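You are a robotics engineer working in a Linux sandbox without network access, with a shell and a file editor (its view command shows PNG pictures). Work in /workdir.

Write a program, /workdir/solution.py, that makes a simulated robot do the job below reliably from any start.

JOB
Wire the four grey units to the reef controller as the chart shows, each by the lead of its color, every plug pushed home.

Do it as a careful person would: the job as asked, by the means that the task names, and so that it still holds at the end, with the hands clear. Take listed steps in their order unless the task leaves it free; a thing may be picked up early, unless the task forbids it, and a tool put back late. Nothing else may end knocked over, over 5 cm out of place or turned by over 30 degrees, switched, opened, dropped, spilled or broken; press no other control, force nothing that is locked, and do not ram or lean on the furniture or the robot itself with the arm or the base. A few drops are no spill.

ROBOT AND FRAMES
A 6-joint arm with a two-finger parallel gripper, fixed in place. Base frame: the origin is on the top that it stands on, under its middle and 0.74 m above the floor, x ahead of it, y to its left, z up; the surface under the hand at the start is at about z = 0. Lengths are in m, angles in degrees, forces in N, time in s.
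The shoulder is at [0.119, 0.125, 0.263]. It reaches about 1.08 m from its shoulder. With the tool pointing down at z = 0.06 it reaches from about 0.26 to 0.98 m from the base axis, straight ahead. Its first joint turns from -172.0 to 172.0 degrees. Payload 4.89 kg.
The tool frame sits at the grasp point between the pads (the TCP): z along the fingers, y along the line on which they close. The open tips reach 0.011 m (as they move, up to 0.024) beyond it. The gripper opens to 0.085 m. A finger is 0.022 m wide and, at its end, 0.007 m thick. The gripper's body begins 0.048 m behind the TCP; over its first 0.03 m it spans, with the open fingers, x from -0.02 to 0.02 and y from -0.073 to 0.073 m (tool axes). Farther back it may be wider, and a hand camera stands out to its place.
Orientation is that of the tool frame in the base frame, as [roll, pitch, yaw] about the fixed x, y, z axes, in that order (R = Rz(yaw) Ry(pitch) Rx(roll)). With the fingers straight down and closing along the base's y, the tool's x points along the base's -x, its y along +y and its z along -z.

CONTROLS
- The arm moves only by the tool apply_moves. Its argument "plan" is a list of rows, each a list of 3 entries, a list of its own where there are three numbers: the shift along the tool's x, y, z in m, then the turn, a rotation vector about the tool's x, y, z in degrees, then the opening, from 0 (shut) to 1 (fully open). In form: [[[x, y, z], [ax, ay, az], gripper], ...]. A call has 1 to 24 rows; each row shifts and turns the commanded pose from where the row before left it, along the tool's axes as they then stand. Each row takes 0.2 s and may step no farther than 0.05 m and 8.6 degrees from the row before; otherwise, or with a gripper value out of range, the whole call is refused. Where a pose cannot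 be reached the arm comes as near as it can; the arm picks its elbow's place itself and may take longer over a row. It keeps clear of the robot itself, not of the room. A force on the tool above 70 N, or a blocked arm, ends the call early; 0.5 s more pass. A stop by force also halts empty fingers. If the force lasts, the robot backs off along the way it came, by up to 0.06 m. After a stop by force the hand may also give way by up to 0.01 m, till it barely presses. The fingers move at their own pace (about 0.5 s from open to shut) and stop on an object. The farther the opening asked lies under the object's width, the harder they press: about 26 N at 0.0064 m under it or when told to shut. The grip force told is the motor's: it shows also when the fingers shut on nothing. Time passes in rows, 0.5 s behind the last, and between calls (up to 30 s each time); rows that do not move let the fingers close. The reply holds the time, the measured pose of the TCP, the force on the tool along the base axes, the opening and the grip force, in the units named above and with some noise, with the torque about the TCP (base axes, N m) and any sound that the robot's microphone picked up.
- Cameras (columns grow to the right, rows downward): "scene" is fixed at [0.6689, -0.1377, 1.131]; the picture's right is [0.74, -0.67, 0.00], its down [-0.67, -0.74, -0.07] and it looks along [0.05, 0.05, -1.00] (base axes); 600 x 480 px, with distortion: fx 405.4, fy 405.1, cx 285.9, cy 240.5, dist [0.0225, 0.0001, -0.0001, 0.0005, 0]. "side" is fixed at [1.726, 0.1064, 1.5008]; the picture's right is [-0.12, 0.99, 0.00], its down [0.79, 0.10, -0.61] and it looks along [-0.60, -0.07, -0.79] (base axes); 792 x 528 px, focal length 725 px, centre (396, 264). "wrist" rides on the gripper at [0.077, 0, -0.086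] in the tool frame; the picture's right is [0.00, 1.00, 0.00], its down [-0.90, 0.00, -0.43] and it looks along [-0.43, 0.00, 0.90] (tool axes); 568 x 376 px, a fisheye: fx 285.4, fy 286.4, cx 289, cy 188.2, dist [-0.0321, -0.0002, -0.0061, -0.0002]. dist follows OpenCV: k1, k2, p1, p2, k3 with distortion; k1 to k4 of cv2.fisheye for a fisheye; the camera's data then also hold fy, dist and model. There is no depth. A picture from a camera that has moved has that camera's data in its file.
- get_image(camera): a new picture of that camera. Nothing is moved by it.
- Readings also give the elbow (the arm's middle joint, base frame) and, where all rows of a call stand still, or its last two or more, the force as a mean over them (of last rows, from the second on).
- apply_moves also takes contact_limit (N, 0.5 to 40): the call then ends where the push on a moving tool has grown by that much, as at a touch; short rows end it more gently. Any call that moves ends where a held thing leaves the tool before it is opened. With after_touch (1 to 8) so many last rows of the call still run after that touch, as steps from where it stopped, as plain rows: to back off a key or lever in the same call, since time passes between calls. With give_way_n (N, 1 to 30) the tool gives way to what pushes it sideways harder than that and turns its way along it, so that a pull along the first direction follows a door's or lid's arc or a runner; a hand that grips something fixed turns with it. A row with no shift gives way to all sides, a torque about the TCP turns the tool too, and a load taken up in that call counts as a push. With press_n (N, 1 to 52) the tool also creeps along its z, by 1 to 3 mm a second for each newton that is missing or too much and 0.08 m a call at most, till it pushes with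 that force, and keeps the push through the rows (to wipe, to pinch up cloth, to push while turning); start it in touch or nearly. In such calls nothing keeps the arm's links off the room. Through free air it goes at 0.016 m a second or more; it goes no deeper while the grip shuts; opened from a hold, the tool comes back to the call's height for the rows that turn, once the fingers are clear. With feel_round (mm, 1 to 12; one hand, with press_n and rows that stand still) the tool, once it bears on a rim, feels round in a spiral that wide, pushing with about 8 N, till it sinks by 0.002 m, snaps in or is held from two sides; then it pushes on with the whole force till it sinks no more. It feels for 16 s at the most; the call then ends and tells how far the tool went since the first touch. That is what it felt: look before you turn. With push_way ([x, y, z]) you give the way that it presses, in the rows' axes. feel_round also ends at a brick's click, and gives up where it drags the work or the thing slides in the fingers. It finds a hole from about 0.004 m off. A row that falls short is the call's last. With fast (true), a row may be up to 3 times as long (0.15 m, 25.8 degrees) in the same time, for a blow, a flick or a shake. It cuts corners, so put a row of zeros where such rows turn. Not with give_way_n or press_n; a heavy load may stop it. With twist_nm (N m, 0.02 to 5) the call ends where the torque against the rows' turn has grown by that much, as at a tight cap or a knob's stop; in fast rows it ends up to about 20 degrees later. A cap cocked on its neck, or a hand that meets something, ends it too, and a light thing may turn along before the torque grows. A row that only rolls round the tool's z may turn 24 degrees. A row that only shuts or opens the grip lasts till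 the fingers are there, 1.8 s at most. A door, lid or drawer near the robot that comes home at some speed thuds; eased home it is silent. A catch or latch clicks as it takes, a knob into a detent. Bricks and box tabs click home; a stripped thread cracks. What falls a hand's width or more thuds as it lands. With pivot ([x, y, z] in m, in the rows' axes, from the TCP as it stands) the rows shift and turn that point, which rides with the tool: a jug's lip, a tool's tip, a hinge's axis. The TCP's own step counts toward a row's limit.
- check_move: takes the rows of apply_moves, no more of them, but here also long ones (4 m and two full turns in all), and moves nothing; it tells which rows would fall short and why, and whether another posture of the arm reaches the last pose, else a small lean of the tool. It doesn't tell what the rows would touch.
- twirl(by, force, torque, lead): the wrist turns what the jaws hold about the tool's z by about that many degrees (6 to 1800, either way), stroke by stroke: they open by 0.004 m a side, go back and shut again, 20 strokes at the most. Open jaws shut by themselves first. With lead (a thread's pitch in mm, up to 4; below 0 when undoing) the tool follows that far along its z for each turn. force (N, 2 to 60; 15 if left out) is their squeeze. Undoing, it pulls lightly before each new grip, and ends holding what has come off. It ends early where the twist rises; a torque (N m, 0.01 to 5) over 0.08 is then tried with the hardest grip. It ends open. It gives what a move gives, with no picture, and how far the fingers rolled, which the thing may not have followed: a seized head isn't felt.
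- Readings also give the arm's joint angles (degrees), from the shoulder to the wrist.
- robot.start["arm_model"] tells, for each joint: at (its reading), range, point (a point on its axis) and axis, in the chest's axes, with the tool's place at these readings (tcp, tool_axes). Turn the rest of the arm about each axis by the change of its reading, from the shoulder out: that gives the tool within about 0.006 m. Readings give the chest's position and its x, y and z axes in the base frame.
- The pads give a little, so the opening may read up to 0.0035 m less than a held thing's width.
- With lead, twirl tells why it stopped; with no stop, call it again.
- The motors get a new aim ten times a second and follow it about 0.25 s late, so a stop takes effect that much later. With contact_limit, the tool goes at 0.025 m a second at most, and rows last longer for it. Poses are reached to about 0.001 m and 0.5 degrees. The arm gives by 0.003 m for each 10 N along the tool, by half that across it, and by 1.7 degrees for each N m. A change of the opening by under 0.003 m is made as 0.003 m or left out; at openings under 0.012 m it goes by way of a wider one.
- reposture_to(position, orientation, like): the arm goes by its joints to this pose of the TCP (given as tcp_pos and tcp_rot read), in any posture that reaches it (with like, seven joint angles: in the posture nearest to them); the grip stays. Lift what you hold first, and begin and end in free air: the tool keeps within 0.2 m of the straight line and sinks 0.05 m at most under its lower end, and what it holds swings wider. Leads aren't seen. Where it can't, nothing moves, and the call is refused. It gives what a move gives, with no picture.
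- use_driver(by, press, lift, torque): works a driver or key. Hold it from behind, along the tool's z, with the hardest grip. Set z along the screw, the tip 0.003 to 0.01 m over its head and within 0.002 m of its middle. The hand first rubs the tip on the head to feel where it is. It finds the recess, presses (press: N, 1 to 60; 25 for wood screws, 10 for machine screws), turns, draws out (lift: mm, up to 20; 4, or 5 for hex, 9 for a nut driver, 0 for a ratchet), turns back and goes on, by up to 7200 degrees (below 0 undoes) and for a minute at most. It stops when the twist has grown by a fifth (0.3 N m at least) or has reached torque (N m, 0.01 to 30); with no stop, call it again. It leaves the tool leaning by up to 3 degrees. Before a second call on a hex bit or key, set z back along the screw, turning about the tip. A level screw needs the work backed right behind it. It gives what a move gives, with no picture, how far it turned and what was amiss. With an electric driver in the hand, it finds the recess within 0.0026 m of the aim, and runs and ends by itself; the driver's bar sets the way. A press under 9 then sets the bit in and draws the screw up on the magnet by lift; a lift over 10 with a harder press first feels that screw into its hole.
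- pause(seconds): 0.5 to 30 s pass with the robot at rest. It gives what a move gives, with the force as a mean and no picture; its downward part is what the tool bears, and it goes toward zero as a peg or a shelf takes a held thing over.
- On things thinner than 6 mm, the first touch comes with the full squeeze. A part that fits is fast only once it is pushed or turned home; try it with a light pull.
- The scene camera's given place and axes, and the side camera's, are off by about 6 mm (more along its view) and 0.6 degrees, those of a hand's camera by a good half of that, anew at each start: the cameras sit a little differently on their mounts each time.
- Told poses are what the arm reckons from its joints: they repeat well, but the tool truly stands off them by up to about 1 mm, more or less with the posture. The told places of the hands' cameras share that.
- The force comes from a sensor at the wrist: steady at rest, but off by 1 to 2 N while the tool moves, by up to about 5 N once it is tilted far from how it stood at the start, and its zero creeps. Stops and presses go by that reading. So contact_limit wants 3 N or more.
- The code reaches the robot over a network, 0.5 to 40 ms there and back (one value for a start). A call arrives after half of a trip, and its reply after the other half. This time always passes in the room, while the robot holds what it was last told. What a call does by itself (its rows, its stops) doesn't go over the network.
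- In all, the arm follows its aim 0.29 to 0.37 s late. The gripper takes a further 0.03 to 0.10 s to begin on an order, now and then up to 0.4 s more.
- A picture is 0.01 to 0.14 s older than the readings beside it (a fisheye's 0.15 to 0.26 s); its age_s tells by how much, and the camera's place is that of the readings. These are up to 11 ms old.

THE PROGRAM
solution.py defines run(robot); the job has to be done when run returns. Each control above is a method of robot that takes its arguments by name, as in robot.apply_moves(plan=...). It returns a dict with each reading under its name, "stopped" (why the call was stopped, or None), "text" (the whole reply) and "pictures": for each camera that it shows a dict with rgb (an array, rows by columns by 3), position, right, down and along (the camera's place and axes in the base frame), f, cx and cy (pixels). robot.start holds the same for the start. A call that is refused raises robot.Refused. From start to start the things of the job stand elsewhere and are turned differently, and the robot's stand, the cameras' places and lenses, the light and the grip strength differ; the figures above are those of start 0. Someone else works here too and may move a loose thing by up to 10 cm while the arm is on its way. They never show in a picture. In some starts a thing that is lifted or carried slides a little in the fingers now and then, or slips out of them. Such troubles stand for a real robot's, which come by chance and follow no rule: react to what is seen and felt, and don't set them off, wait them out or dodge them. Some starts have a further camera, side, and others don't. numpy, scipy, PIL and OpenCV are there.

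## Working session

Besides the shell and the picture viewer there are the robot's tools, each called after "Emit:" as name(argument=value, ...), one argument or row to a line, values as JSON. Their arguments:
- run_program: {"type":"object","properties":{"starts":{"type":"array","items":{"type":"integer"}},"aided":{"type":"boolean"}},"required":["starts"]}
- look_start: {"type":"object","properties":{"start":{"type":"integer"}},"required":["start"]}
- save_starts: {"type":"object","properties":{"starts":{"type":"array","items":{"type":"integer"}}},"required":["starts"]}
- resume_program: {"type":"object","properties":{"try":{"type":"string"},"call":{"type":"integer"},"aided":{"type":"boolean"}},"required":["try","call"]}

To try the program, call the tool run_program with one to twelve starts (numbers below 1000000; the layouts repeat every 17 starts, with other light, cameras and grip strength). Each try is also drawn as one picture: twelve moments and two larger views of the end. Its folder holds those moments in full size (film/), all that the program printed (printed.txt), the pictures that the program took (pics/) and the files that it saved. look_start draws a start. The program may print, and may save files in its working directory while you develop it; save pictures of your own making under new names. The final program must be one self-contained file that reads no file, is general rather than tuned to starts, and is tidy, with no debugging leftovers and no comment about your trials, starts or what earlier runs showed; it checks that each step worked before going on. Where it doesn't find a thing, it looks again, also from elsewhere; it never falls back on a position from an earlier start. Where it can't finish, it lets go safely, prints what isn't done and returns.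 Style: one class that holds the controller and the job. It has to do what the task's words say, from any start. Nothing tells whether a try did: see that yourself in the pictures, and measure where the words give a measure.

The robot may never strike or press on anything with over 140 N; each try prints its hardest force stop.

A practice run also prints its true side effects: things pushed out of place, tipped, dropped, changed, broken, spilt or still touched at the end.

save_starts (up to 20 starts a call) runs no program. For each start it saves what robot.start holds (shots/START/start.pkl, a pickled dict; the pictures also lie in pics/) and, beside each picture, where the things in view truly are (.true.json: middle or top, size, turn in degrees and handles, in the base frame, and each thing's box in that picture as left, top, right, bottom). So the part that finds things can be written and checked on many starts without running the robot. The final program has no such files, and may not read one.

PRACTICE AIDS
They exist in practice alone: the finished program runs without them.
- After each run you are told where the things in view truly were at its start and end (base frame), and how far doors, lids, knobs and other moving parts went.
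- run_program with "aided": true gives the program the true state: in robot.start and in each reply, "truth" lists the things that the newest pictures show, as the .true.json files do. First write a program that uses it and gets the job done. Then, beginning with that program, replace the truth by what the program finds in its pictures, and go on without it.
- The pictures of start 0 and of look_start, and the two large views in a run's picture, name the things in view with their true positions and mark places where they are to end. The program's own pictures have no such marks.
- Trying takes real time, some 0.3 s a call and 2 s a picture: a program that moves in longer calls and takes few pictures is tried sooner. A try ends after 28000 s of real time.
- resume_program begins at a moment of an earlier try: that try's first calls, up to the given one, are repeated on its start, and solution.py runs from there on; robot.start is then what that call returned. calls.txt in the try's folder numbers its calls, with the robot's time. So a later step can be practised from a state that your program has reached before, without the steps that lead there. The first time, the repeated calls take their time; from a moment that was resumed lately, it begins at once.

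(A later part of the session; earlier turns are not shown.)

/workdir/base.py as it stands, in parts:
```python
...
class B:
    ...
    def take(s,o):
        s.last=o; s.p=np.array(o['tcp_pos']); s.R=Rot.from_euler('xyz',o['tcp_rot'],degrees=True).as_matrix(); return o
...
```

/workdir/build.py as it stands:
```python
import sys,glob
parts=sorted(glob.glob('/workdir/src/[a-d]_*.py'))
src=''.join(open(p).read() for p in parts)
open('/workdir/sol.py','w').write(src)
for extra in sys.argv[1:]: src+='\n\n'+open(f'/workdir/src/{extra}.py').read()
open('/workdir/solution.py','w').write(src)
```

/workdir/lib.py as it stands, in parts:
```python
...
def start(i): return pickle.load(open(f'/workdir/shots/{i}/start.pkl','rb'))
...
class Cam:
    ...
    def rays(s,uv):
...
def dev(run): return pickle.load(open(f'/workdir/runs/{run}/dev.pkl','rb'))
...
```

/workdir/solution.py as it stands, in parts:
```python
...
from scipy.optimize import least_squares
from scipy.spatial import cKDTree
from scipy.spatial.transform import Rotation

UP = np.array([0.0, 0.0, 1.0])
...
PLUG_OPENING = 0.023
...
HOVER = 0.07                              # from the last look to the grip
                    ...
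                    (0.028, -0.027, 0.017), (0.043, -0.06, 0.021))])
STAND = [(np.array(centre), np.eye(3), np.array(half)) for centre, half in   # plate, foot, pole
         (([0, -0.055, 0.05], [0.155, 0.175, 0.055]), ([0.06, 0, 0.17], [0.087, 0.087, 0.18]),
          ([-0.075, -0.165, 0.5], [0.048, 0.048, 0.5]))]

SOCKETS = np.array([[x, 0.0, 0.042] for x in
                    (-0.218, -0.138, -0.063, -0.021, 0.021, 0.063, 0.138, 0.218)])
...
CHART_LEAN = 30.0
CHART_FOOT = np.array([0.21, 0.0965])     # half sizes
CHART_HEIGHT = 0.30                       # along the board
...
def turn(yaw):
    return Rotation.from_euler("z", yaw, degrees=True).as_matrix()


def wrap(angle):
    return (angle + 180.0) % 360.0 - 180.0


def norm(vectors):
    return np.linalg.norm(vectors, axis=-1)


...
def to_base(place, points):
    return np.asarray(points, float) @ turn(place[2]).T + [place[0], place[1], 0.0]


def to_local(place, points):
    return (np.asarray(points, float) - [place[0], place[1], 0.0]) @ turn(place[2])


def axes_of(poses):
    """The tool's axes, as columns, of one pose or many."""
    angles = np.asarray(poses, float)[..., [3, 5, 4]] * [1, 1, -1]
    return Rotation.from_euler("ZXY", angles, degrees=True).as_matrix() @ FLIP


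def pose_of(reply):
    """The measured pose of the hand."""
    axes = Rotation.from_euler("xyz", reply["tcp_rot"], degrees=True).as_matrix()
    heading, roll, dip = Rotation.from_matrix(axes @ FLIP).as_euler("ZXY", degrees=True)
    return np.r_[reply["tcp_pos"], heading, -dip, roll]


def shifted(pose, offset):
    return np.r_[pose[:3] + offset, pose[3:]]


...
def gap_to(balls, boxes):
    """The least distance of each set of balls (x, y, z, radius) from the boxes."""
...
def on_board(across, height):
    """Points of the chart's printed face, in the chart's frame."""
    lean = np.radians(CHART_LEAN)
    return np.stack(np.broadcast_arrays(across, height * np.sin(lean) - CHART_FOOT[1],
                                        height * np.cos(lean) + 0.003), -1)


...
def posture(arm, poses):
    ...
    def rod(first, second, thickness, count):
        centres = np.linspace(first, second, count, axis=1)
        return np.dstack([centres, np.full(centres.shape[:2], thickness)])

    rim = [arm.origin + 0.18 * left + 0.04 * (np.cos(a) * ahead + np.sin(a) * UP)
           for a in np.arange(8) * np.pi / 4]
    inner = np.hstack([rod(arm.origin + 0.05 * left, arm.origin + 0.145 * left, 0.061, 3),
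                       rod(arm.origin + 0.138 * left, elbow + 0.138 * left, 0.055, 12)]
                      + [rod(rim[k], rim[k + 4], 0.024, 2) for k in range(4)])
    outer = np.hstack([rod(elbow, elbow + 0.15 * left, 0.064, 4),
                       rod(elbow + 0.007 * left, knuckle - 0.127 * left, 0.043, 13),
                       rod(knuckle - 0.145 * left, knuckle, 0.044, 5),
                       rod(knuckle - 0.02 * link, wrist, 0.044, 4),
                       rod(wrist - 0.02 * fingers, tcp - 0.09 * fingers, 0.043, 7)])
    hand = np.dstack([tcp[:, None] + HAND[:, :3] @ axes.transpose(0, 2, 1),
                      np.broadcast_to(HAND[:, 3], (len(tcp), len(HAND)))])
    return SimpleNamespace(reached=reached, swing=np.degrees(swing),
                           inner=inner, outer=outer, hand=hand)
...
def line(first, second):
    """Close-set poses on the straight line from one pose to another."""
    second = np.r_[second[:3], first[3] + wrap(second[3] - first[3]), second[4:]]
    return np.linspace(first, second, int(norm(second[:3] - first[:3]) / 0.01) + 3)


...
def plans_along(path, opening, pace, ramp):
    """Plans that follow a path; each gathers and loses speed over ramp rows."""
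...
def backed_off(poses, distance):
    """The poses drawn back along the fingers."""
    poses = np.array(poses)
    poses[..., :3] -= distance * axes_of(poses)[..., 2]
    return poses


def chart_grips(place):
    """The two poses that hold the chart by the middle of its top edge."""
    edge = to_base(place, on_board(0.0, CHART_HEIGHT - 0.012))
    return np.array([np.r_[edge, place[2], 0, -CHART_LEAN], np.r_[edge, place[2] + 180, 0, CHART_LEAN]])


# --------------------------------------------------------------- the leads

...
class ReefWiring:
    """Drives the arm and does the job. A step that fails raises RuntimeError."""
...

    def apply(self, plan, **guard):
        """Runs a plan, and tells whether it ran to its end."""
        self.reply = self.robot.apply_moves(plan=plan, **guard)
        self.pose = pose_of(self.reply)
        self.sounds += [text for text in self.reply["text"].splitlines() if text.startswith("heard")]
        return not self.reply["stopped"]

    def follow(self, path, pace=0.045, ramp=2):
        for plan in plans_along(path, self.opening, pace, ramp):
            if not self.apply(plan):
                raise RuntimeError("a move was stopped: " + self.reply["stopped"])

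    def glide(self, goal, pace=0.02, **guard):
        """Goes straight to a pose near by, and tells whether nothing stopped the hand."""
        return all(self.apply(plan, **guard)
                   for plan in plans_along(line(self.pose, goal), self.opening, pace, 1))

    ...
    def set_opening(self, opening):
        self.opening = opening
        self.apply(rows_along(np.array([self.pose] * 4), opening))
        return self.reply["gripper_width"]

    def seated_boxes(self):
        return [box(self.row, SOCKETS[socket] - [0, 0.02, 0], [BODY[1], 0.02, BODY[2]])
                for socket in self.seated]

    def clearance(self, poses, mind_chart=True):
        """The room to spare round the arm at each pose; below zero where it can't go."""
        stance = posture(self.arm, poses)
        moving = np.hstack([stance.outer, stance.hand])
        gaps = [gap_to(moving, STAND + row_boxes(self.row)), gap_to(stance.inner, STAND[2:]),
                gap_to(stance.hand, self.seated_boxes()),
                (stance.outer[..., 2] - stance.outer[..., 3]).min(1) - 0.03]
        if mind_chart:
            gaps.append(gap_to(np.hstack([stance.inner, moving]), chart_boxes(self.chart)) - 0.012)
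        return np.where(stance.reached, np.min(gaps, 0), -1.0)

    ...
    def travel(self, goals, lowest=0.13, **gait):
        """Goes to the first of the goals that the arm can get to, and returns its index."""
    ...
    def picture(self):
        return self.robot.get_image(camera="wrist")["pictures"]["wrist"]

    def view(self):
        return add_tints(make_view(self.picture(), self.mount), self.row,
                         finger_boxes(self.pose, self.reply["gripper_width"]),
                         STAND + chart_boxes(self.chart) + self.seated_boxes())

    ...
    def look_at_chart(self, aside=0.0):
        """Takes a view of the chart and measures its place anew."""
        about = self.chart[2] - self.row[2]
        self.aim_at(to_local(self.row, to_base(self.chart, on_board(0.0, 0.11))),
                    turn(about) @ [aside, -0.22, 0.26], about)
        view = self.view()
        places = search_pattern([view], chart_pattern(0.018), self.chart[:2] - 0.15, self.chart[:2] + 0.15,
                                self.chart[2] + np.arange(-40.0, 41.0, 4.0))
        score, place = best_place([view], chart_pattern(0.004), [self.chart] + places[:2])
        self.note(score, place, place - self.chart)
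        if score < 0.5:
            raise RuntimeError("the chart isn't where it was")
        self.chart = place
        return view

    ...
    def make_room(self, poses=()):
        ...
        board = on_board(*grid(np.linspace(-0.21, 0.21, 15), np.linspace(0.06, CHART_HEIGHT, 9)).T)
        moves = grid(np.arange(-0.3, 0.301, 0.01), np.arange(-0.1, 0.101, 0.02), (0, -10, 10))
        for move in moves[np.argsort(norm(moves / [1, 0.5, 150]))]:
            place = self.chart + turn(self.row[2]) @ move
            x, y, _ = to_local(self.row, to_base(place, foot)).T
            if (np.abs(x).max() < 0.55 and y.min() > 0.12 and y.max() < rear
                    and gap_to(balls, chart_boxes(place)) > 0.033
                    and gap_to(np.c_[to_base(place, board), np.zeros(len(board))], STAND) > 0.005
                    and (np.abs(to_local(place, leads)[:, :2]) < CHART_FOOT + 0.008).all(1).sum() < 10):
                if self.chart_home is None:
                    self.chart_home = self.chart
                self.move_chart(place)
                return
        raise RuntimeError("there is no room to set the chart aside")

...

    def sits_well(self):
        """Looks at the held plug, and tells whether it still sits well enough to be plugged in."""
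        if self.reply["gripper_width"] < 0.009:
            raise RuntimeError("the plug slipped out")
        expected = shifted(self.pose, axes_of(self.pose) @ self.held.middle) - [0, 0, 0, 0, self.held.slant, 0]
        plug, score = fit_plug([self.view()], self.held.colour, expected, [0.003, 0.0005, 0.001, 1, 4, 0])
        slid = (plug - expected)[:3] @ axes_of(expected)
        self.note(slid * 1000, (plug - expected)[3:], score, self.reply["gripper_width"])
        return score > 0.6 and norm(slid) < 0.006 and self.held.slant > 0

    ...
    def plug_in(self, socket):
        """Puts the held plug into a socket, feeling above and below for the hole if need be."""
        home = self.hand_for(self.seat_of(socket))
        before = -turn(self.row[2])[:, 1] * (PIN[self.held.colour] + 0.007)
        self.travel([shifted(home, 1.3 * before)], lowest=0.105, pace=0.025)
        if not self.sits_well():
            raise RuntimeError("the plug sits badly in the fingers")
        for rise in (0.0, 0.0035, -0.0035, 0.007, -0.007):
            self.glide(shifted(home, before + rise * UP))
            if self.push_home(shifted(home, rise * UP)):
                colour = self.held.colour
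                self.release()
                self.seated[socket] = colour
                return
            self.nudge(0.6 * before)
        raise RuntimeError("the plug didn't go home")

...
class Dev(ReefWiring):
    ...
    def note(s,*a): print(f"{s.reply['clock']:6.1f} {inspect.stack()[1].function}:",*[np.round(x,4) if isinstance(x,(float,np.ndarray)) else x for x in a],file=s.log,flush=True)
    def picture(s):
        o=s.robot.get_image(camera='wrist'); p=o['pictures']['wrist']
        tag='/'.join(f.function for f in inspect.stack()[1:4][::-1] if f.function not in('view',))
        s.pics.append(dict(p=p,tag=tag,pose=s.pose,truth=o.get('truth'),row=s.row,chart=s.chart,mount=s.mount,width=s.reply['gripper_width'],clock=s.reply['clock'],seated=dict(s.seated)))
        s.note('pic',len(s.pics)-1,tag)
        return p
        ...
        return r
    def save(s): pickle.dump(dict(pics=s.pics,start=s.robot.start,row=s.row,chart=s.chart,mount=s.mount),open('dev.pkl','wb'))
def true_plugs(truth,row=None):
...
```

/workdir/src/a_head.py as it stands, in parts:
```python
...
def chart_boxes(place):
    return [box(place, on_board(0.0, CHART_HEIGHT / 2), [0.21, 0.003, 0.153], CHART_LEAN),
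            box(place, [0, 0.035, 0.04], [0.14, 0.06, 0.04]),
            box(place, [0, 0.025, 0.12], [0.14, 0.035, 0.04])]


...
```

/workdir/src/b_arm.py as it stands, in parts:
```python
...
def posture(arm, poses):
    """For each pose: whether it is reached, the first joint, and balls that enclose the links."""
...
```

View /workdir/v/a.png

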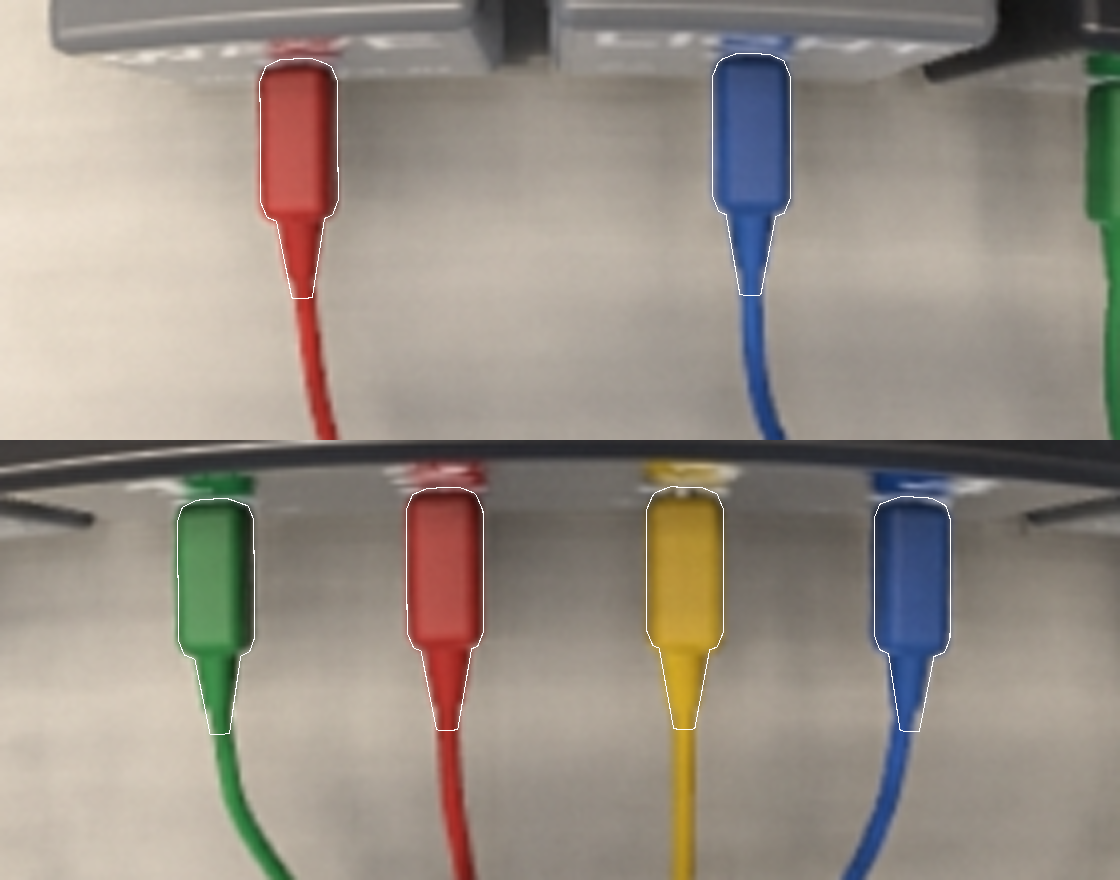

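```bash
cd /workdir && cat > ed.py <<'E'
def rep(f,a,b):
    p='/workdir/src/'+f+'.py'; s=open(p).read(); assert s.count(a)==1,(f,s.count(a),a[:60]); open(p,'w').write(s.replace(a,b))
def setdef(f,name,new):
    import re
    p='/workdir/src/'+f+'.py'; s=open(p).read()
    m=re.search(r'^( *)def '+name+r'\(',s,re.M); ind=len(m.group(1)); L=s[m.start():].split('\n'); n=1
    while n<len(L) and (not L[n].strip() or len(L[n])-len(L[n].lstrip())>ind): n+=1
    while not L[n-1].strip(): n-=1
    old='\n'.join(L[:n]); new=new.strip('\n')
    if not new: old+='\n\n' if ind else '\n\n\n'
    assert old in s; open(p,'w').write(s.replace(old,new))
E
cat > /tmp/e.py <<'E'
import sys; sys.path.insert(0,'/workdir')
from ed import *
rep('a_head','from scipy.spatial import cKDTree\n','')
rep('a_head','''   # plate, foot, pole
         (([0, -0.055, 0.05], [0.155, 0.175, 0.055]), ([0.06, 0, 0.17], [0.087, 0.087, 0.18]),
          ([-0.075, -0.165, 0.5], [0.048, 0.048, 0.5]))]
''','''   # the robot's plate and foot
         (([0, -0.055, 0.05], [0.155, 0.175, 0.055]), ([0.06, 0, 0.17], [0.087, 0.087, 0.18]))]
POLE, POLE_RADIUS = np.array([-0.075, -0.165]), 0.04
''')
rep('b_arm','rod(elbow, elbow + 0.15 * left, 0.064, 4)','rod(elbow + 0.03 * left, elbow + 0.15 * left, 0.064, 4)')
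setdef('b_arm','chart_grips','''
def chart_grips(place):
    """Poses that hold the chart by the middle of its top edge, the most upright first."""
    edge = to_base(place, on_board(0.0, CHART_HEIGHT - 0.012))
    return np.array([np.r_[edge, place[2] + about, pitch, roll] for pitch in (0, 12, -12, 24, -24, 36, -36)
                     for about, roll in ((0, -CHART_LEAN), (180, CHART_LEAN))])
''')
rep('d_1move','gap_to(stance.inner, STAND[2:]),\n                gap_to(stance.hand, self.seated_boxes()),','gap_to(stance.hand, self.seated_boxes()),\n                (norm(moving[..., :2] - POLE) - moving[..., 3]).min(1) - POLE_RADIUS,')
setdef('d_1move','apply','''
    def apply(self, plan, **guard):
        """Runs a plan, and tells whether it ran to its end."""
        try:
            self.reply = self.robot.apply_moves(plan=plan, **guard)
        except self.robot.Refused as refusal:
            raise RuntimeError(f"a move was refused: {refusal}") from refusal
        self.pose = pose_of(self.reply)
        self.sounds += [text for text in self.reply["text"].splitlines() if text.startswith("heard")]
        return not self.reply["stopped"]
''')
setdef('d_1move','follow','''
    def follow(self, path, pace=0.045, ramp=2, **guard):
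        for plan in plans_along(path, self.opening, pace, ramp):
            if not self.apply(plan, **guard):
                raise RuntimeError("a move was stopped: " + self.reply["stopped"])
''')
rep('d_2setup','''                    and (np.abs(to_local(place, leads)[:, :2]) < CHART_FOOT + 0.008).all(1).sum() < 10):
                if self.chart_home is None:
                    self.chart_home = self.chart
''','''                    and (np.abs(to_local(place, leads)[:, :2]) < CHART_FOOT + 0.008).all(1).sum() < 10
                    and len(self.chart_holds(place))):
''')
setdef('d_2setup','move_chart','''
    def chart_holds(self, place):
        """The pairs of grips, of the chart where it stands and at a place, that the arm can take."""
        pairs = np.stack([chart_grips(self.chart), chart_grips(place)], 1)
        room = [self.clearance(backed_off(pairs[:, end], away), mind_chart=False)
                for end in (0, 1) for away in (0.0, HOVER)]
        return pairs[np.min(room, 0) > 0.012]

    def move_chart(self, place):
        """Carries the chart by its top edge to a place, and looks whether it stands there."""
        self.note(self.chart, place)
        holds = self.chart_holds(place)
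        grip, goal = holds[self.travel(backed_off(holds[:, 0], HOVER))]
        self.note(grip, goal)
        self.set_opening(0.05)
        if self.chart_home is None:
            self.chart_home = self.chart
        try:
            if not self.glide(grip, contact_limit=5) or not 0.001 < self.set_opening(0.0) < 0.008:
                raise RuntimeError("the chart's edge wasn't gripped")
            self.follow(line(self.pose, shifted(grip, 0.008 * UP)), pace=0.004)
            self.follow(line(self.pose, shifted(goal, 0.008 * UP)), pace=0.012, ramp=4)
            self.glide(goal, pace=0.003, contact_limit=8)
        finally:
            if not self.opening:
                self.chart = self.chart + np.r_[(self.pose - grip)[:2], wrap(self.pose[3] - grip[3])]
            self.set_opening(0.05)
            self.glide(backed_off(self.pose, HOVER))
            self.opening = PLUG_OPENING
        self.look_at_chart()
        if norm(self.chart[:2] - place[:2]) > 0.015:
            raise RuntimeError("the chart doesn't stand where it was put")
''')
setdef('d_3job','sits_well','')
rep('d_3job','''        self.travel([shifted(home, 1.3 * before)], lowest=0.105, pace=0.025)
        if not self.sits_well():
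            raise RuntimeError("the plug sits badly in the fingers")
        for rise in (0.0, 0.0035, -0.0035, 0.007, -0.007):
''','''        self.travel([shifted(home, 1.3 * before)], lowest=0.105, contact_limit=8)
        self.note("inhand", self.in_hand())
        for rise in (0.0, 0.0035, -0.0035, 0.007, -0.007):
            if self.reply["gripper_width"] < 0.009:
                raise RuntimeError("the plug slipped out")
''')
rep('d_3job','''            view = self.view()
            for socket in near:''','''            view = self.view()
            level = view.origin + view.rays * ((SOCKETS[0, 2] - view.origin[2]) / view.rays[..., 2:])
            view.known &= to_local(self.row, level)[..., 1] < -0.002   # the glossy fronts mirror the plugs
            for socket in near:''')
rep('dev','''    def save(s)''','''    def in_hand(s):
        s.picture(); p=s.pics[-1]
        if not p['truth']: return
        c,q=min(true_plugs(p['truth']),key=lambda a:norm(a[1][:3]-s.pose[:3]))
        return c,(((q[:3]-s.pose[:3])@axes_of(s.pose)-s.held.middle)*1000).round(1),'tilt',q[4],'w',s.reply['gripper_width']
    def save(s)''')
E
python /tmp/e.py && python build.py dev full && cat > t21.py <<'E'
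from solution import *
import lib
class Rb: pass
r=Rb(); D=lib.dev('011_start1'); r.start=D['start']; j=ReefWiring(r); j.row=D['row']; j.chart=D['chart']
print(j.chart_holds(j.chart+turn(j.row[2])@[0.15,0,0]))
E
python t21.py; cat runs/011_start1/log.txt
```

```text
[[[  0.3146   0.1156   0.2524  42.4758  12.     -30.    ]
  [  0.4208   0.2216   0.2524  42.4758  12.     -30.    ]]

 [[  0.3146   0.1156   0.2524 222.4758 -12.      30.    ]
  [  0.4208   0.2216   0.2524 222.4758 -12.      30.    ]]

 [[  0.3146   0.1156   0.2524 222.4758  24.      30.    ]
  [  0.4208   0.2216   0.2524 222.4758  24.      30.    ]]

 [[  0.3146   0.1156   0.2524 222.4758  36.      30.    ]
  [  0.4208   0.2216   0.2524 222.4758  36.      30.    ]]]
   5.5 picture: pic 0 run/run/find_bench
   9.6 picture: pic 1 run/run/find_bench
  13.6 picture: pic 2 run/run/find_bench
  13.6 find_bench: 0.9058 [ 0.5735 -0.0678 44.9756] 0.8041 [ 0.3437  0.0836 42.2258]
  35.5 picture: pic 3 run/make_room
  40.0 picture: pic 4 run/make_room
  43.6 picture: pic 5 make_room/look_at_chart
  43.6 look_at_chart: 0.7537 [ 0.3477  0.0816 42.4758] [ 0.004 -0.002  0.25 ]
  43.6 move_chart: [ 0.3477  0.0816 42.4758] [ 0.475   0.1805 52.4758]
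  47.1 picture: pic 6 restore_chart/look_at_chart
  47.1 look_at_chart: 0.7543 [ 0.3467  0.0806 42.4758] [-0.001 -0.001  0.   ]
  47.1 run: END {}
```

```bash
cd /workdir && cat > /tmp/e.py <<'E'
import sys; sys.path.insert(0,'/workdir')
from ed import *
rep('b_arm','(0, 12, -12, 24, -24, 36, -36)','(0, 8, -8, 16, -16, 24, -24)')
setdef('d_2setup','chart_holds','''
    def chart_holds(self, place):
        """The pairs of grips, of the chart where it stands and at a place, that the arm can take."""
        room = []
        for end in (self.chart, place):
            grips = chart_grips(end)
            room += [gap_to(posture(self.arm, grips).outer, chart_boxes(end)),
                     self.clearance(grips, mind_chart=False),
                     self.clearance(backed_off(grips, HOVER), mind_chart=False)]
        return np.stack([chart_grips(self.chart), chart_grips(place)], 1)[np.min(room, 0) > 0.012]
''')
E
python /tmp/e.py && python build.py dev full && python t21.py
```

```text
[[[  0.3146   0.1156   0.2524  42.4758   8.     -30.    ]
  [  0.4208   0.2216   0.2524  42.4758   8.     -30.    ]]

 [[  0.3146   0.1156   0.2524 222.4758  -8.      30.    ]
  [  0.4208   0.2216   0.2524 222.4758  -8.      30.    ]]

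 [[  0.3146   0.1156   0.2524 222.4758  16.      30.    ]
  [  0.4208   0.2216   0.2524 222.4758  16.      30.    ]]

 [[  0.3146   0.1156   0.2524 222.4758  24.      30.    ]
  [  0.4208   0.2216   0.2524 222.4758  24.      30.    ]]]
```

Emit:
run_program(
  starts=[0,1,3,6,8,12],
  aided=true,
)

```text
start 0: the program ran to its end; ended at 539 s after 339 calls; force stops 0; side effects: none; picture: runs/012_start0/film.png
truly, at the start (base frame, m): red control lead middle [0.419, -0.316, 0.003]; red plug middle [0.283, -0.267, 0.007], turned 41.0 degrees; red plug middle [0.388, -0.174, 0.007], turned 41.0 degrees; blue control lead middle [0.875, 0.282, 0.003]; blue plug middle [0.783, 0.347, 0.007], turned 41.0 degrees; blue plug middle [0.823, 0.383, 0.007], turned 41.0 degrees; green control lead middle [0.348, -0.186, 0.003]; green plug middle [0.28, -0.098, 0.007], turned 24.0 degrees; green plug middle [0.33, -0.076, 0.007], turned 24.0 degrees; yellow control lead middle [0.984, 0.238, 0.003]; yellow plug middle [0.842, 0.247, 0.007], turned 57.0 degrees; yellow plug middle [0.918, 0.365, 0.007], turned 57.0 degrees; wiring chart middle [0.407, 0.236, 0.133], turned 38.0 degrees
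truly, at the end (base frame, m): red control lead middle [0.651, -0.172, 0.016]; red plug middle [0.498, -0.156, 0.042], turned 45.0 degrees; red plug middle [0.637, -0.016, 0.042], turned 45.0 degrees; blue control lead middle [0.693, -0.096, 0.02]; blue plug middle [0.555, -0.099, 0.042], turned 45.0 degrees; blue plug middle [0.697, 0.043, 0.042], turned 45.0 degrees; green control lead middle [0.747, -0.043, 0.023]; green plug middle [0.609, -0.048, 0.042], turned 45.0 degrees; green plug middle [0.751, 0.094, 0.042], turned 45.0 degrees; yellow control lead middle [0.813, -0.009, 0.017]; yellow plug middle [0.669, 0.012, 0.042], turned 45.0 degrees; yellow plug middle [0.808, 0.151, 0.042], turned 45.0 degrees; wiring chart middle [0.409, 0.24, 0.133], turned 38.0 degrees

start 1: the program ran to its end; ended at 556 s after 345 calls; force stops 0; side effects: none; picture: runs/012_start1/film.png
truly, at the start (base frame, m): red control lead middle [0.261, -0.325, 0.004]; red plug middle [0.134, -0.256, 0.007], turned 31.0 degrees; red plug middle [0.253, -0.183, 0.007], turned 31.0 degrees; blue control lead middle [0.739, 0.282, 0.003]; blue plug middle [0.648, 0.349, 0.007], turned 39.0 degrees; blue plug middle [0.69, 0.384, 0.007], turned 39.0 degrees; green control lead middle [0.363, -0.341, 0.003]; green plug middle [0.26, -0.301, 0.007], turned 55.0 degrees; green plug middle [0.291, -0.257, 0.007], turned 55.0 degrees; yellow control lead middle [0.827, 0.168, 0.003]; yellow plug middle [0.706, 0.244, 0.007], turned 28.0 degrees; yellow plug middle [0.829, 0.311, 0.007], turned 28.0 degrees; wiring chart middle [0.346, 0.081, 0.133], turned 42.0 degrees
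truly, at the end (base frame, m): red control lead middle [0.584, -0.237, 0.017]; red plug middle [0.427, -0.226, 0.042], turned 45.0 degrees; red plug middle [0.567, -0.087, 0.042], turned 45.0 degrees; blue control lead middle [0.624, -0.166, 0.022]; blue plug middle [0.484, -0.17, 0.042], turned 45.0 degrees; blue plug middle [0.626, -0.028, 0.042], turned 45.0 degrees; green control lead middle [0.677, -0.114, 0.023]; green plug middle [0.538, -0.118, 0.042], turned 45.0 degrees; green plug middle [0.681, 0.023, 0.041], turned 45.0 degrees; yellow control lead middle [0.752, -0.071, 0.014]; yellow plug middle [0.598, -0.059, 0.042], turned 45.0 degrees; yellow plug middle [0.738, 0.08, 0.042], turned 45.0 degrees; wiring chart middle [0.354, 0.087, 0.133], turned 43.0 degrees

start 3: the program ran to its end; ended at 640 s after 431 calls; force stops 1, the hardest at 70 N; side effects: none; picture: runs/012_start3/film.png
truly, at the start (base frame, m): red control lead middle [0.328, -0.302, 0.003]; red plug middle [0.183, -0.281, 0.007], turned 51.0 degrees; red plug middle [0.27, -0.171, 0.007], turned 53.0 degrees; blue control lead middle [0.883, 0.214, 0.005]; blue plug middle [0.764, 0.225, 0.007], turned 76.0 degrees; blue plug middle [0.792, 0.268, 0.007], turned 80.0 degrees; green control lead middle [0.287, -0.199, 0.004]; green plug middle [0.191, -0.148, 0.007], turned 49.0 degrees; green plug middle [0.222, -0.109, 0.007], turned 47.0 degrees; yellow control lead middle [0.804, 0.246, 0.003]; yellow plug middle [0.662, 0.261, 0.007], turned 55.0 degrees; yellow plug middle [0.742, 0.375, 0.007], turned 55.0 degrees; wiring chart middle [0.338, 0.28, 0.133], turned 62.0 degrees
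truly, at the end (base frame, m): red control lead middle [0.545, -0.207, 0.017]; red plug middle [0.392, -0.191, 0.042], turned 45.0 degrees; red plug middle [0.531, -0.052, 0.042], turned 45.0 degrees; blue control lead middle [0.744, 0.211, 0.004]; blue plug middle [0.656, 0.272, 0.009], turned -116.0 degrees; blue plug middle [0.674, 0.291, 0.007], turned -149.0 degrees; green control lead middle [0.641, -0.08, 0.027]; green plug middle [0.504, -0.084, 0.042], turned 45.0 degrees; green plug middle [0.646, 0.058, 0.042], turned 179.0 degrees; yellow control lead middle [0.718, -0.035, 0.015]; yellow plug middle [0.563, -0.024, 0.042], turned 45.0 degrees; yellow plug middle [0.702, 0.115, 0.042], turned 45.0 degrees; wiring chart middle [0.342, 0.291, 0.133], turned 62.0 degrees
Not done: the blue lead isn't plugged in at both ends

start 6: the program ran to its end; ended at 484 s after 299 calls; force stops 0; side effects: none; picture: runs/012_start6/film.png
truly, at the start (base frame, m): red control lead middle [0.922, -0.164, 0.003]; red plug middle [0.84, -0.283, 0.007], turned 116.0 degrees; red plug middle [0.778, -0.158, 0.007], turned 116.0 degrees; blue control lead middle [0.315, 0.346, 0.003]; blue plug middle [0.254, 0.251, 0.007], turned 134.0 degrees; blue plug middle [0.217, 0.29, 0.007], turned 134.0 degrees; green control lead middle [0.837, -0.242, 0.003]; green plug middle [0.752, -0.315, 0.007], turned 114.0 degrees; green plug middle [0.73, -0.266, 0.007], turned 114.0 degrees; yellow control lead middle [0.342, 0.326, 0.003]; yellow plug middle [0.26, 0.205, 0.007], turned 114.0 degrees; yellow plug middle [0.205, 0.333, 0.007], turned 113.0 degrees
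truly, at the end (base frame, m): red control lead middle [0.732, 0.091, 0.017]; red plug middle [0.721, -0.068, 0.042], turned 135.0 degrees; red plug middle [0.582, 0.071, 0.042], turned 135.0 degrees; blue control lead middle [0.662, 0.128, 0.02]; blue plug middle [0.665, -0.011, 0.042], turned 135.0 degrees; blue plug middle [0.524, 0.132, 0.042], turned 134.0 degrees; green control lead middle [0.608, 0.182, 0.023]; green plug middle [0.613, 0.043, 0.042], turned 135.0 degrees; green plug middle [0.472, 0.186, 0.042], turned 135.0 degrees; yellow control lead middle [0.565, 0.258, 0.018]; yellow plug middle [0.554, 0.103, 0.042], turned 135.0 degrees; yellow plug middle [0.415, 0.242, 0.042], turned 135.0 degrees

start 8: the program ran to its end; ended at 620 s after 427 calls; force stops 0; side effects: none; picture: runs/012_start8/film.png
truly, at the start (base frame, m): red control lead middle [0.887, 0.51, 0.003]; red plug middle [0.965, 0.387, 0.007], turned -176.0 degrees; red plug middle [0.825, 0.378, 0.007], turned -176.0 degrees; blue control lead middle [0.128, 0.279, 0.003]; blue plug middle [0.216, 0.207, 0.007], turned -143.0 degrees; blue plug middle [0.173, 0.175, 0.007], turned -143.0 degrees; green control lead middle [0.842, 0.268, 0.003]; green plug middle [0.922, 0.192, 0.007], turned -148.0 degrees; green plug middle [0.876, 0.163, 0.007], turned -148.0 degrees; yellow control lead middle [0.143, 0.541, 0.003]; yellow plug middle [0.222, 0.422, 0.007], turned -176.0 degrees; yellow plug middle [0.082, 0.412, 0.007], turned -176.0 degrees; wiring chart middle [0.543, 0.102, 0.133], turned 173.0 degrees
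truly, at the end (base frame, m): red control lead middle [0.649, 0.607, 0.012]; red plug middle [0.756, 0.464, 0.042], turned -180.0 degrees; red plug middle [0.521, 0.519, 0.008], turned 173.0 degrees; blue control lead middle [0.575, 0.559, 0.02]; blue plug middle [0.675, 0.463, 0.042], turned -180.0 degrees; blue plug middle [0.475, 0.463, 0.042], turned 180.0 degrees; green control lead middle [0.501, 0.56, 0.023]; green plug middle [0.6, 0.465, 0.042], turned -179.0 degrees; green plug middle [0.4, 0.466, 0.042], turned 179.0 degrees; yellow control lead middle [0.414, 0.583, 0.015]; yellow plug middle [0.516, 0.465, 0.042], turned -179.0 degrees; yellow plug middle [0.32, 0.466, 0.042], turned 180.0 degrees
Not done: the red lead isn't plugged in at both ends

start 12: the program ran to its end; ended at 560 s after 350 calls; force stops 0; side effects: none; picture: runs/012_start12/film.png
truly, at the start (base frame, m): red control lead middle [0.385, -0.149, 0.052]; red plug middle [0.269, -0.197, 0.007], turned 75.0 degrees; red plug middle [0.306, -0.062, 0.007], turned 75.0 degrees; blue control lead middle [0.93, 0.195, 0.003]; blue plug middle [0.817, 0.196, 0.007], turned 76.0 degrees; blue plug middle [0.83, 0.248, 0.007], turned 75.0 degrees; green control lead middle [0.346, -0.376, 0.003]; green plug middle [0.268, -0.298, 0.007], turned 31.0 degrees; green plug middle [0.314, -0.27, 0.007], turned 31.0 degrees; yellow control lead middle [0.852, 0.205, 0.004]; yellow plug middle [0.711, 0.231, 0.007], turned 50.0 degrees; yellow plug middle [0.801, 0.338, 0.007], turned 50.0 degrees; wiring chart middle [0.419, 0.22, 0.133], turned 49.0 degrees
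truly, at the end (base frame, m): red control lead middle [0.579, -0.239, 0.014]; red plug middle [0.428, -0.227, 0.042], turned 45.0 degrees; red plug middle [0.566, -0.087, 0.042], turned 58.0 degrees; blue control lead middle [0.624, -0.166, 0.022]; blue plug middle [0.484, -0.17, 0.042], turned 45.0 degrees; blue plug middle [0.627, -0.029, 0.042], turned 45.0 degrees; green control lead middle [0.676, -0.115, 0.022]; green plug middle [0.539, -0.119, 0.041], turned 45.0 degrees; green plug middle [0.681, 0.023, 0.042], turned 45.0 degrees; yellow control lead middle [0.752, -0.071, 0.014]; yellow plug middle [0.598, -0.059, 0.042], turned 45.0 degrees; yellow plug middle [0.738, 0.08, 0.042], turned 45.0 degrees; wiring chart middle [0.42, 0.23, 0.133], turned 49.0 degrees
```

```bash
cd /workdir; for s in 0 1 6 12; do echo == $s; grep -E "SETBACK|stopped|pop|thud" runs/012_start$s/log.txt | cut -c1-200; done; echo == 3; grep -vE "picture|push_home" runs/012_start3/log.txt | cut -c1-190 | sed -n 1,130p
```

```text
== 0
== 1
== 6
== 12
== 3
  14.9 find_bench: 0.8896 [ 0.535  -0.0308 44.7671] 0.7947 [ 0.339   0.2821 61.877 ]
  39.5 look_at_chart: 0.7797 [ 0.337   0.2851 61.877 ] [-0.002  0.003  0.   ]
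  39.5 move_chart: [ 0.337   0.2851 61.877 ] [ 0.3867  0.3344 61.877 ]
  45.7 move_chart: [  0.2951   0.3075   0.2524 241.877    0.      30.    ] [  0.3448   0.3568   0.2524 241.877    0.      30.    ]
  67.8 look_at_chart: 0.7797 [ 0.383   0.3358 61.65  ] [-0.004  0.001 -0.25 ]
  98.2 locate_sockets: [-4.9362 -1.1111 -0.7977 -5.5236  2.2362 -1.8815] [ 0.5379 -0.0278 44.9726] 35 0.2515
 105.0 look_at_chart: 0.7738 [ 0.382   0.3318 61.9   ] [-0.001 -0.004  0.25 ]
 105.0 read_chart: ((0, 1, 2, 3), (0, 1, 2, 3), (1, 3, 0, 2)) [2.     0.7293 0.4512]
 112.2 choose_plug: blue [0.3906 0.0275 0.0065] 35 [0.1598] 2.1598
 112.2 choose_plug: blue [0.3398 0.0175 0.0065] 32 [0.1632] 2.1632
 112.2 choose_plug: yellow [0.4299 0.1408 0.0067] 10 [0.1456] 1.1456
 112.2 choose_plug: yellow [0.292  0.1166 0.0066] 11 [0.1493] 1.1493
 119.3 measure_plug: yellow [0.43   0.1403 0.0072] [144.486    1.4145   0.    ] 0.9327 0.0
 126.4 pick: yellow [0. 8. 0.] [ 0.5936 -0.4777 -0.0954] [ 2.2009  0.     20.6068] 0.013 [ 0.   0.3 -0.2]
 154.7 plug_in: inhand ('yellow', array([ 0.7, -0.4, -0.1]), 'tilt', np.float64(0.0), 'w', 0.013)
 162.7 apply: None ['heard: snap'] [  0.7064   0.1113   0.0622 134.9536   7.7002   0.3964] [4.3, -6.2, -1.7]
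 169.8 choose_plug: yellow [ 0.0337 -0.0978  0.0071] 16 [0.1069] 0.1069
 175.0 measure_plug: yellow [ 0.0342 -0.098   0.0065] [150.5373   0.4289   0.    ] 0.9359 0.0
 182.2 pick: yellow [0. 8. 0.] [ 0.4026 -0.5893 -0.4954] [ 2.2645  0.     20.3234] 0.0133 [0.  0.8 0.6]
 189.9 plug_in: inhand ('yellow', array([ 0.8, -0.3, -0.4]), 'tilt', np.float64(0.0), 'w', 0.013)
 197.9 apply: None ['heard: snap'] [  0.5668  -0.028    0.0623 134.7875   7.2     -0.0992] [5.4, -5.7, -2.8]
 206.1 choose_plug: blue [0.2973 0.1269 0.0066] 19 [0.7422] 0.7422
 206.1 choose_plug: blue [0.3202 0.1262 0.0067] -14 [0.7176] 0.7176
 209.2 wire_all: SETBACK the blue plug can't be made out
 213.4 choose_plug: red [-0.2901  0.0864  0.0064] 18 [0.7681] 0.7681
 213.4 choose_plug: blue [0.2971 0.1262 0.0067] 19 [0.7139] 0.7139
 213.4 choose_plug: blue [0.3198 0.1262 0.0067] -14 [0.7258] 0.7258
 213.4 choose_plug: green [-0.28    0.1663  0.0065] 7 [1.9352] 1.9352
 219.3 measure_plug: blue [0.2972 0.1264 0.0085] [153.9022   5.4799   0.    ] 0.8968 0.1154
 224.4 apply: stopped in row 2: the force on the tool changed by as much as was asked; the commanded pose now lies on the row's line, as far along as the tool got [] [  0.6667   0.268    0.0
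 227.2 pick: blue [0. 8. 0.] [ 1.7596 -0.8069  9.9025] [ 0.7829 -0.     33.2164] 0.0 [-0.1  0.1 -0.2]
 227.2 wire_all: SETBACK the blue plug wasn't gripped
 235.1 choose_plug: red [-0.43    0.0691  0.0065] 8 [0.1613] 1.1613
 235.1 choose_plug: red [-0.2898  0.0851  0.0066] 8 [1.595] 2.595
 235.1 choose_plug: blue [0.307  0.1237 0.0066] 20 [0.1582] 2.1582
 235.1 choose_plug: green [-0.3304  0.1608  0.0065] 5 [1.3233] 2.3233
 235.1 choose_plug: green [-0.2807  0.1659  0.0065] 2 [1.3163] 2.3163
 241.1 measure_plug: red [-0.4293  0.0691  0.0057] [141.3078   0.5873   0.    ] 0.9421 0.0
 248.2 pick: red [0. 8. 0.] [ 0.0158 -0.3445  0.3046] [ 1.6874  0.     21.0551] 0.013 [-0.5  0.2  0. ]
 276.2 plug_in: inhand ('red', array([ 0.6, -0.4, -0. ]), 'tilt', np.float64(0.0), 'w', 0.013)
 286.8 apply: None ['heard: snap'] [  0.3972  -0.1966   0.0629 134.6868   7.6     -0.0991] [6.0, -7.8, -2.5]
 294.4 choose_plug: red [-0.0611 -0.0859  0.0069] 3 [0.1208] 0.1208
 299.5 measure_plug: red [-0.0608 -0.0864  0.007 ] [137.3599  -0.5218   0.    ] 0.9426 0.0
 306.6 pick: red [0. 8. 0.] [ 0.2788 -0.0762  0.2046] [ 1.6897 -0.     20.9473] 0.013 [-0.6  0.5  0.7]
 313.9 plug_in: inhand ('red', array([ 0.5,  0.1, -0.5]), 'tilt', np.float64(0.0), 'w', 0.013)
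 325.7 apply: None ['heard: snap'] [  0.5362  -0.0567   0.0633 134.8756   7.      -0.1985] [8.2, -10.2, -3.2]
 333.5 choose_plug: blue [0.2977 0.1263 0.0067] 19 [0.7224] 2.7224
 333.5 choose_plug: blue [0.3203 0.1268 0.0067] -14 [0.7243] 0.7243
 333.5 choose_plug: green [-0.3061  0.14    0.0067] -67 [2.5475] 2.5475
 336.6 wire_all: SETBACK the blue plug can't be made out
 341.2 choose_plug: blue [0.2974 0.1262 0.0066] 19 [0.7344] 2.7344
 341.2 choose_plug: blue [0.3199 0.1264 0.0067] -14 [0.7247] 0.7247
 341.2 choose_plug: green [-0.3024  0.1393  0.0066] 134 [6.1146] 6.1146
 344.5 wire_all: SETBACK the blue plug can't be made out
 348.8 choose_plug: blue [0.2973 0.1263 0.0066] 19 [0.743] 2.743
 348.8 choose_plug: blue [0.3199 0.1263 0.0066] -14 [0.7314] 0.7314
 348.8 choose_plug: green [-0.3028  0.139   0.0067] 132 [5.9984] 5.9984
 354.8 measure_plug: blue [0.3205 0.1264 0.0078] [121.3941  -2.0849   0.    ] 0.9119 0.1209
 360.1 apply: stopped in row 3: the force on the tool changed by as much as was asked; the commanded pose now lies on the row's line, as far along as the tool got [] [  0.6776   0.2834   0.0
 362.9 pick: blue [0. 8. 0.] [-0.0039 -0.9587 10.4046] [ 0.5101  0.     34.4853] 0.0 [-0.5 -0.1  0.5]
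 362.9 wire_all: SETBACK the blue plug wasn't gripped
 368.6 choose_plug: blue [0.2975 0.1258 0.0067] 19 [0.7211] 2.7211
 368.6 choose_plug: blue [0.3197 0.1256 0.0067] -15 [0.7172] 2.7172
 368.6 choose_plug: green [-0.3023  0.1393  0.0067] -60 [2.3617] 2.3617
 376.9 measure_plug: green [-0.294   0.1389  0.0072] [122.4287  -0.7586   0.    ] 0.9448 0.0
 382.1 apply: stopped in row 3: the force on the tool passed its limit at 70 N (the readings are from after the stop); the commanded pose is now the measured one [] [  0.2368  -0.1459   0.03
 384.9 pick: green [ 0. 20.  0.] [ 0.5913 -0.8007  5.5972] [ 0.466   0.     28.8835] 0.0133 [-1.1  0.1  0. ]
 414.9 plug_in: inhand ('green', array([ 0.4, -0.6,  0.6]), 'tilt', np.float64(0.0), 'w', 0.013)
 422.9 apply: None ['heard: snap'] [  0.6537   0.0514   0.0692 135.3335  19.6      0.0942] [4.5, -5.7, -1.3]
 430.5 choose_plug: green [-0.1124 -0.0983  0.0069] 64 [0.1256] 1.1256
 436.9 measure_plug: green [-0.1124 -0.0985  0.0086] [198.0146  -6.3197   0.    ] 0.9514 0.0
 444.4 pick: green [0. 8. 0.] [-0.3513  0.2566  0.2785] [ 0.8476 -0.     18.1055] 0.013 [0.  0.2 0.1]
 452.6 plug_in: inhand ('green', array([ 0.8,  0.6, -0. ]), 'tilt', np.float64(1.0), 'w', 0.0133)
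 461.8 apply: None ['heard: snap'] [  0.5063  -0.0861   0.0607 135.1      7.5      0.    ] [7.9, -12.0, -1.5]
 470.0 choose_plug: blue [0.2974 0.1263 0.0067] 18 [0.725] 2.725
 470.0 choose_plug: blue [0.32   0.1264 0.0067] -14 [0.7218] 2.7218
 473.2 wire_all: SETBACK the blue plug can't be made out
 477.6 choose_plug: blue [0.2972 0.1264 0.0067] 19 [0.7239] 2.7239
 477.6 choose_plug: blue [0.3199 0.1263 0.0067] -14 [0.7151] 2.7151
 480.5 wire_all: SETBACK the blue plug can't be made out
 485.1 choose_plug: blue [0.2973 0.1263 0.0066] 19 [0.7323] 2.7323
 485.1 choose_plug: blue [0.32   0.1263 0.0067] -14 [0.7058] 2.7058
 491.1 measure_plug: blue [0.3206 0.1265 0.008 ] [121.2922  -2.5503   0.    ] 0.8843 0.1209
 496.3 apply: stopped in row 1: the force on the tool changed by as much as was asked; the commanded pose now lies on the row's line, as far along as the tool got [] [  0.6784   0.2836   0.0
 499.1 pick: blue [0. 8. 0.] [ 1.0092 -0.8256 10.4046] [ 0.8722 -0.     34.4451] 0.0 [-0.7  0.   0.4]
 499.1 wire_all: SETBACK the blue plug wasn't gripped
 504.7 choose_plug: blue [0.2977 0.1259 0.0067] 19 [0.7245] 2.7245
 504.7 choose_plug: blue [0.3201 0.1261 0.0067] -14 [0.7201] 4.7201
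 508.0 wire_all: SETBACK the blue plug can't be made out
 512.4 choose_plug: blue [0.2975 0.1264 0.0066] 19 [0.7309] 2.7309
 512.4 choose_plug: blue [0.3199 0.1262 0.0067] -14 [0.7139] 4.7139
 518.5 measure_plug: blue [0.2971 0.1265 0.0085] [153.7547   5.9161   0.    ] 0.8998 0.1154
 523.8 apply: stopped in row 2: the force on the tool changed by as much as was asked; the commanded pose now lies on the row's line, as far along as the tool got [] [  0.6664   0.2681   0.0
 526.6 pick: blue [0. 8. 0.] [ 1.8449 -0.3971  9.4648] [ 0.885  -0.     32.8697] 0.0 [-0.1 -0.2  0.3]
 526.6 wire_all: SETBACK the blue plug wasn't gripped
 532.3 choose_plug: blue [0.2978 0.1264 0.0066] 19 [0.7285] 4.7285
 532.3 choose_plug: blue [0.3205 0.1264 0.0067] -15 [0.7046] 4.7046
 538.2 measure_plug: blue [0.3211 0.1269 0.0089] [121.383   -1.0425   0.    ] 0.8847 0.1044
 543.4 apply: stopped in row 3: the force on the tool changed by as much as was asked; the commanded pose now lies on the row's line, as far along as the tool got [] [  0.6779   0.2847   0.0
 546.2 pick: blue [0. 8. 0.] [ 0.9002 -0.6614 10.2457] [ 1.1128 -0.     31.6566] 0.0 [-0.5  0.1  0.2]
 546.2 wire_all: SETBACK the blue plug wasn't gripped
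 551.9 choose_plug: blue [0.3205 0.1269 0.0067] -14 [0.727] 6.727
 551.9 choose_plug: blue [0.2976 0.1265 0.0067] 19 [0.7264] 4.7264
 557.9 measure_plug: blue [0.2972 0.1265 0.0082] [153.8974   4.9688   0.    ] 0.9094 0.1154
 563.1 apply: stopped in row 2: the force on the tool changed by as much as was asked; the commanded pose now lies on the row's line, as far along as the tool got [] [  0.6662   0.2687   0.0
 565.9 pick: blue [0. 8. 0.] [ 1.5633 -0.2366  9.6487] [ 0.5668 -0.     33.2084] 0.0 [-0.3 -0.3  0.2]
 565.9 wire_all: SETBACK the blue plug wasn't gripped
 571.5 choose_plug: blue [0.2975 0.1264 0.0066] 19 [0.7485] 6.7485
 571.5 choose_plug: blue [0.3204 0.1265 0.0067] -14 [0.711] 6.711
 577.4 measure_plug: blue [0.3206 0.1269 0.0076] [121.4511  -1.4708   0.    ] 0.8898 0.1099
 582.7 apply: stopped in row 3: the force on the tool changed by as much as was asked; the commanded pose now lies on the row's line, as far along as the tool got [] [  0.6778   0.2841   0.0
 585.5 pick: blue [0. 8. 0.] [ 0.3968 -0.7683  9.7046] [ 0.2952  0.     33.8054] 0.0 [-0.4 -0.1  0.2]
 585.5 wire_all: SETBACK the blue plug wasn't gripped
 591.2 choose_plug: blue [0.2972 0.1266 0.0067] 19 [0.7222] 6.7222
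 591.2 choose_plug: blue [0.3201 0.1266 0.0067] -14 [0.7116] 8.7116
 597.1 measure_plug: blue [0.297  0.1266 0.0081] [154.1041   5.4437   0.    ] 0.8986 0.1154
 602.4 apply: stopped in row 2: the force on the tool changed by as much as was asked; the commanded pose now lies on the row's line, as far along as the tool got [] [  0.6668   0.2677   0.0
 605.2 pick: blue [0. 8. 0.] [ 2.2002 -0.915   9.7057] [ 1.2035 -0.     33.5403] 0.0 [-0.9 -0.4  0.3]
 605.2 wire_all: SETBACK the blue plug wasn't gripped
 611.3 look_at_chart: 0.779 [ 0.382   0.3318 61.9   ] [0. 0. 0.]
 611.3 move_chart: [ 0.382   0.3318 61.9   ] [ 0.3412  0.2894 61.8792]
 617.7 move_chart: [  0.3401   0.3542   0.2524 241.9      0.      30.    ] [  0.2993   0.3118   0.2524 241.8792   0.      30.    ]
 639.6 look_at_chart: 0.7776 [ 0.3393  0.2912 61.792 ] [-0.002  0.001 -0.25 ]
 639.6 run: END {7: 'yellow', 4: 'yellow', 0: 'red', 3: 'red', 6: 'green', 2: 'green'}
```

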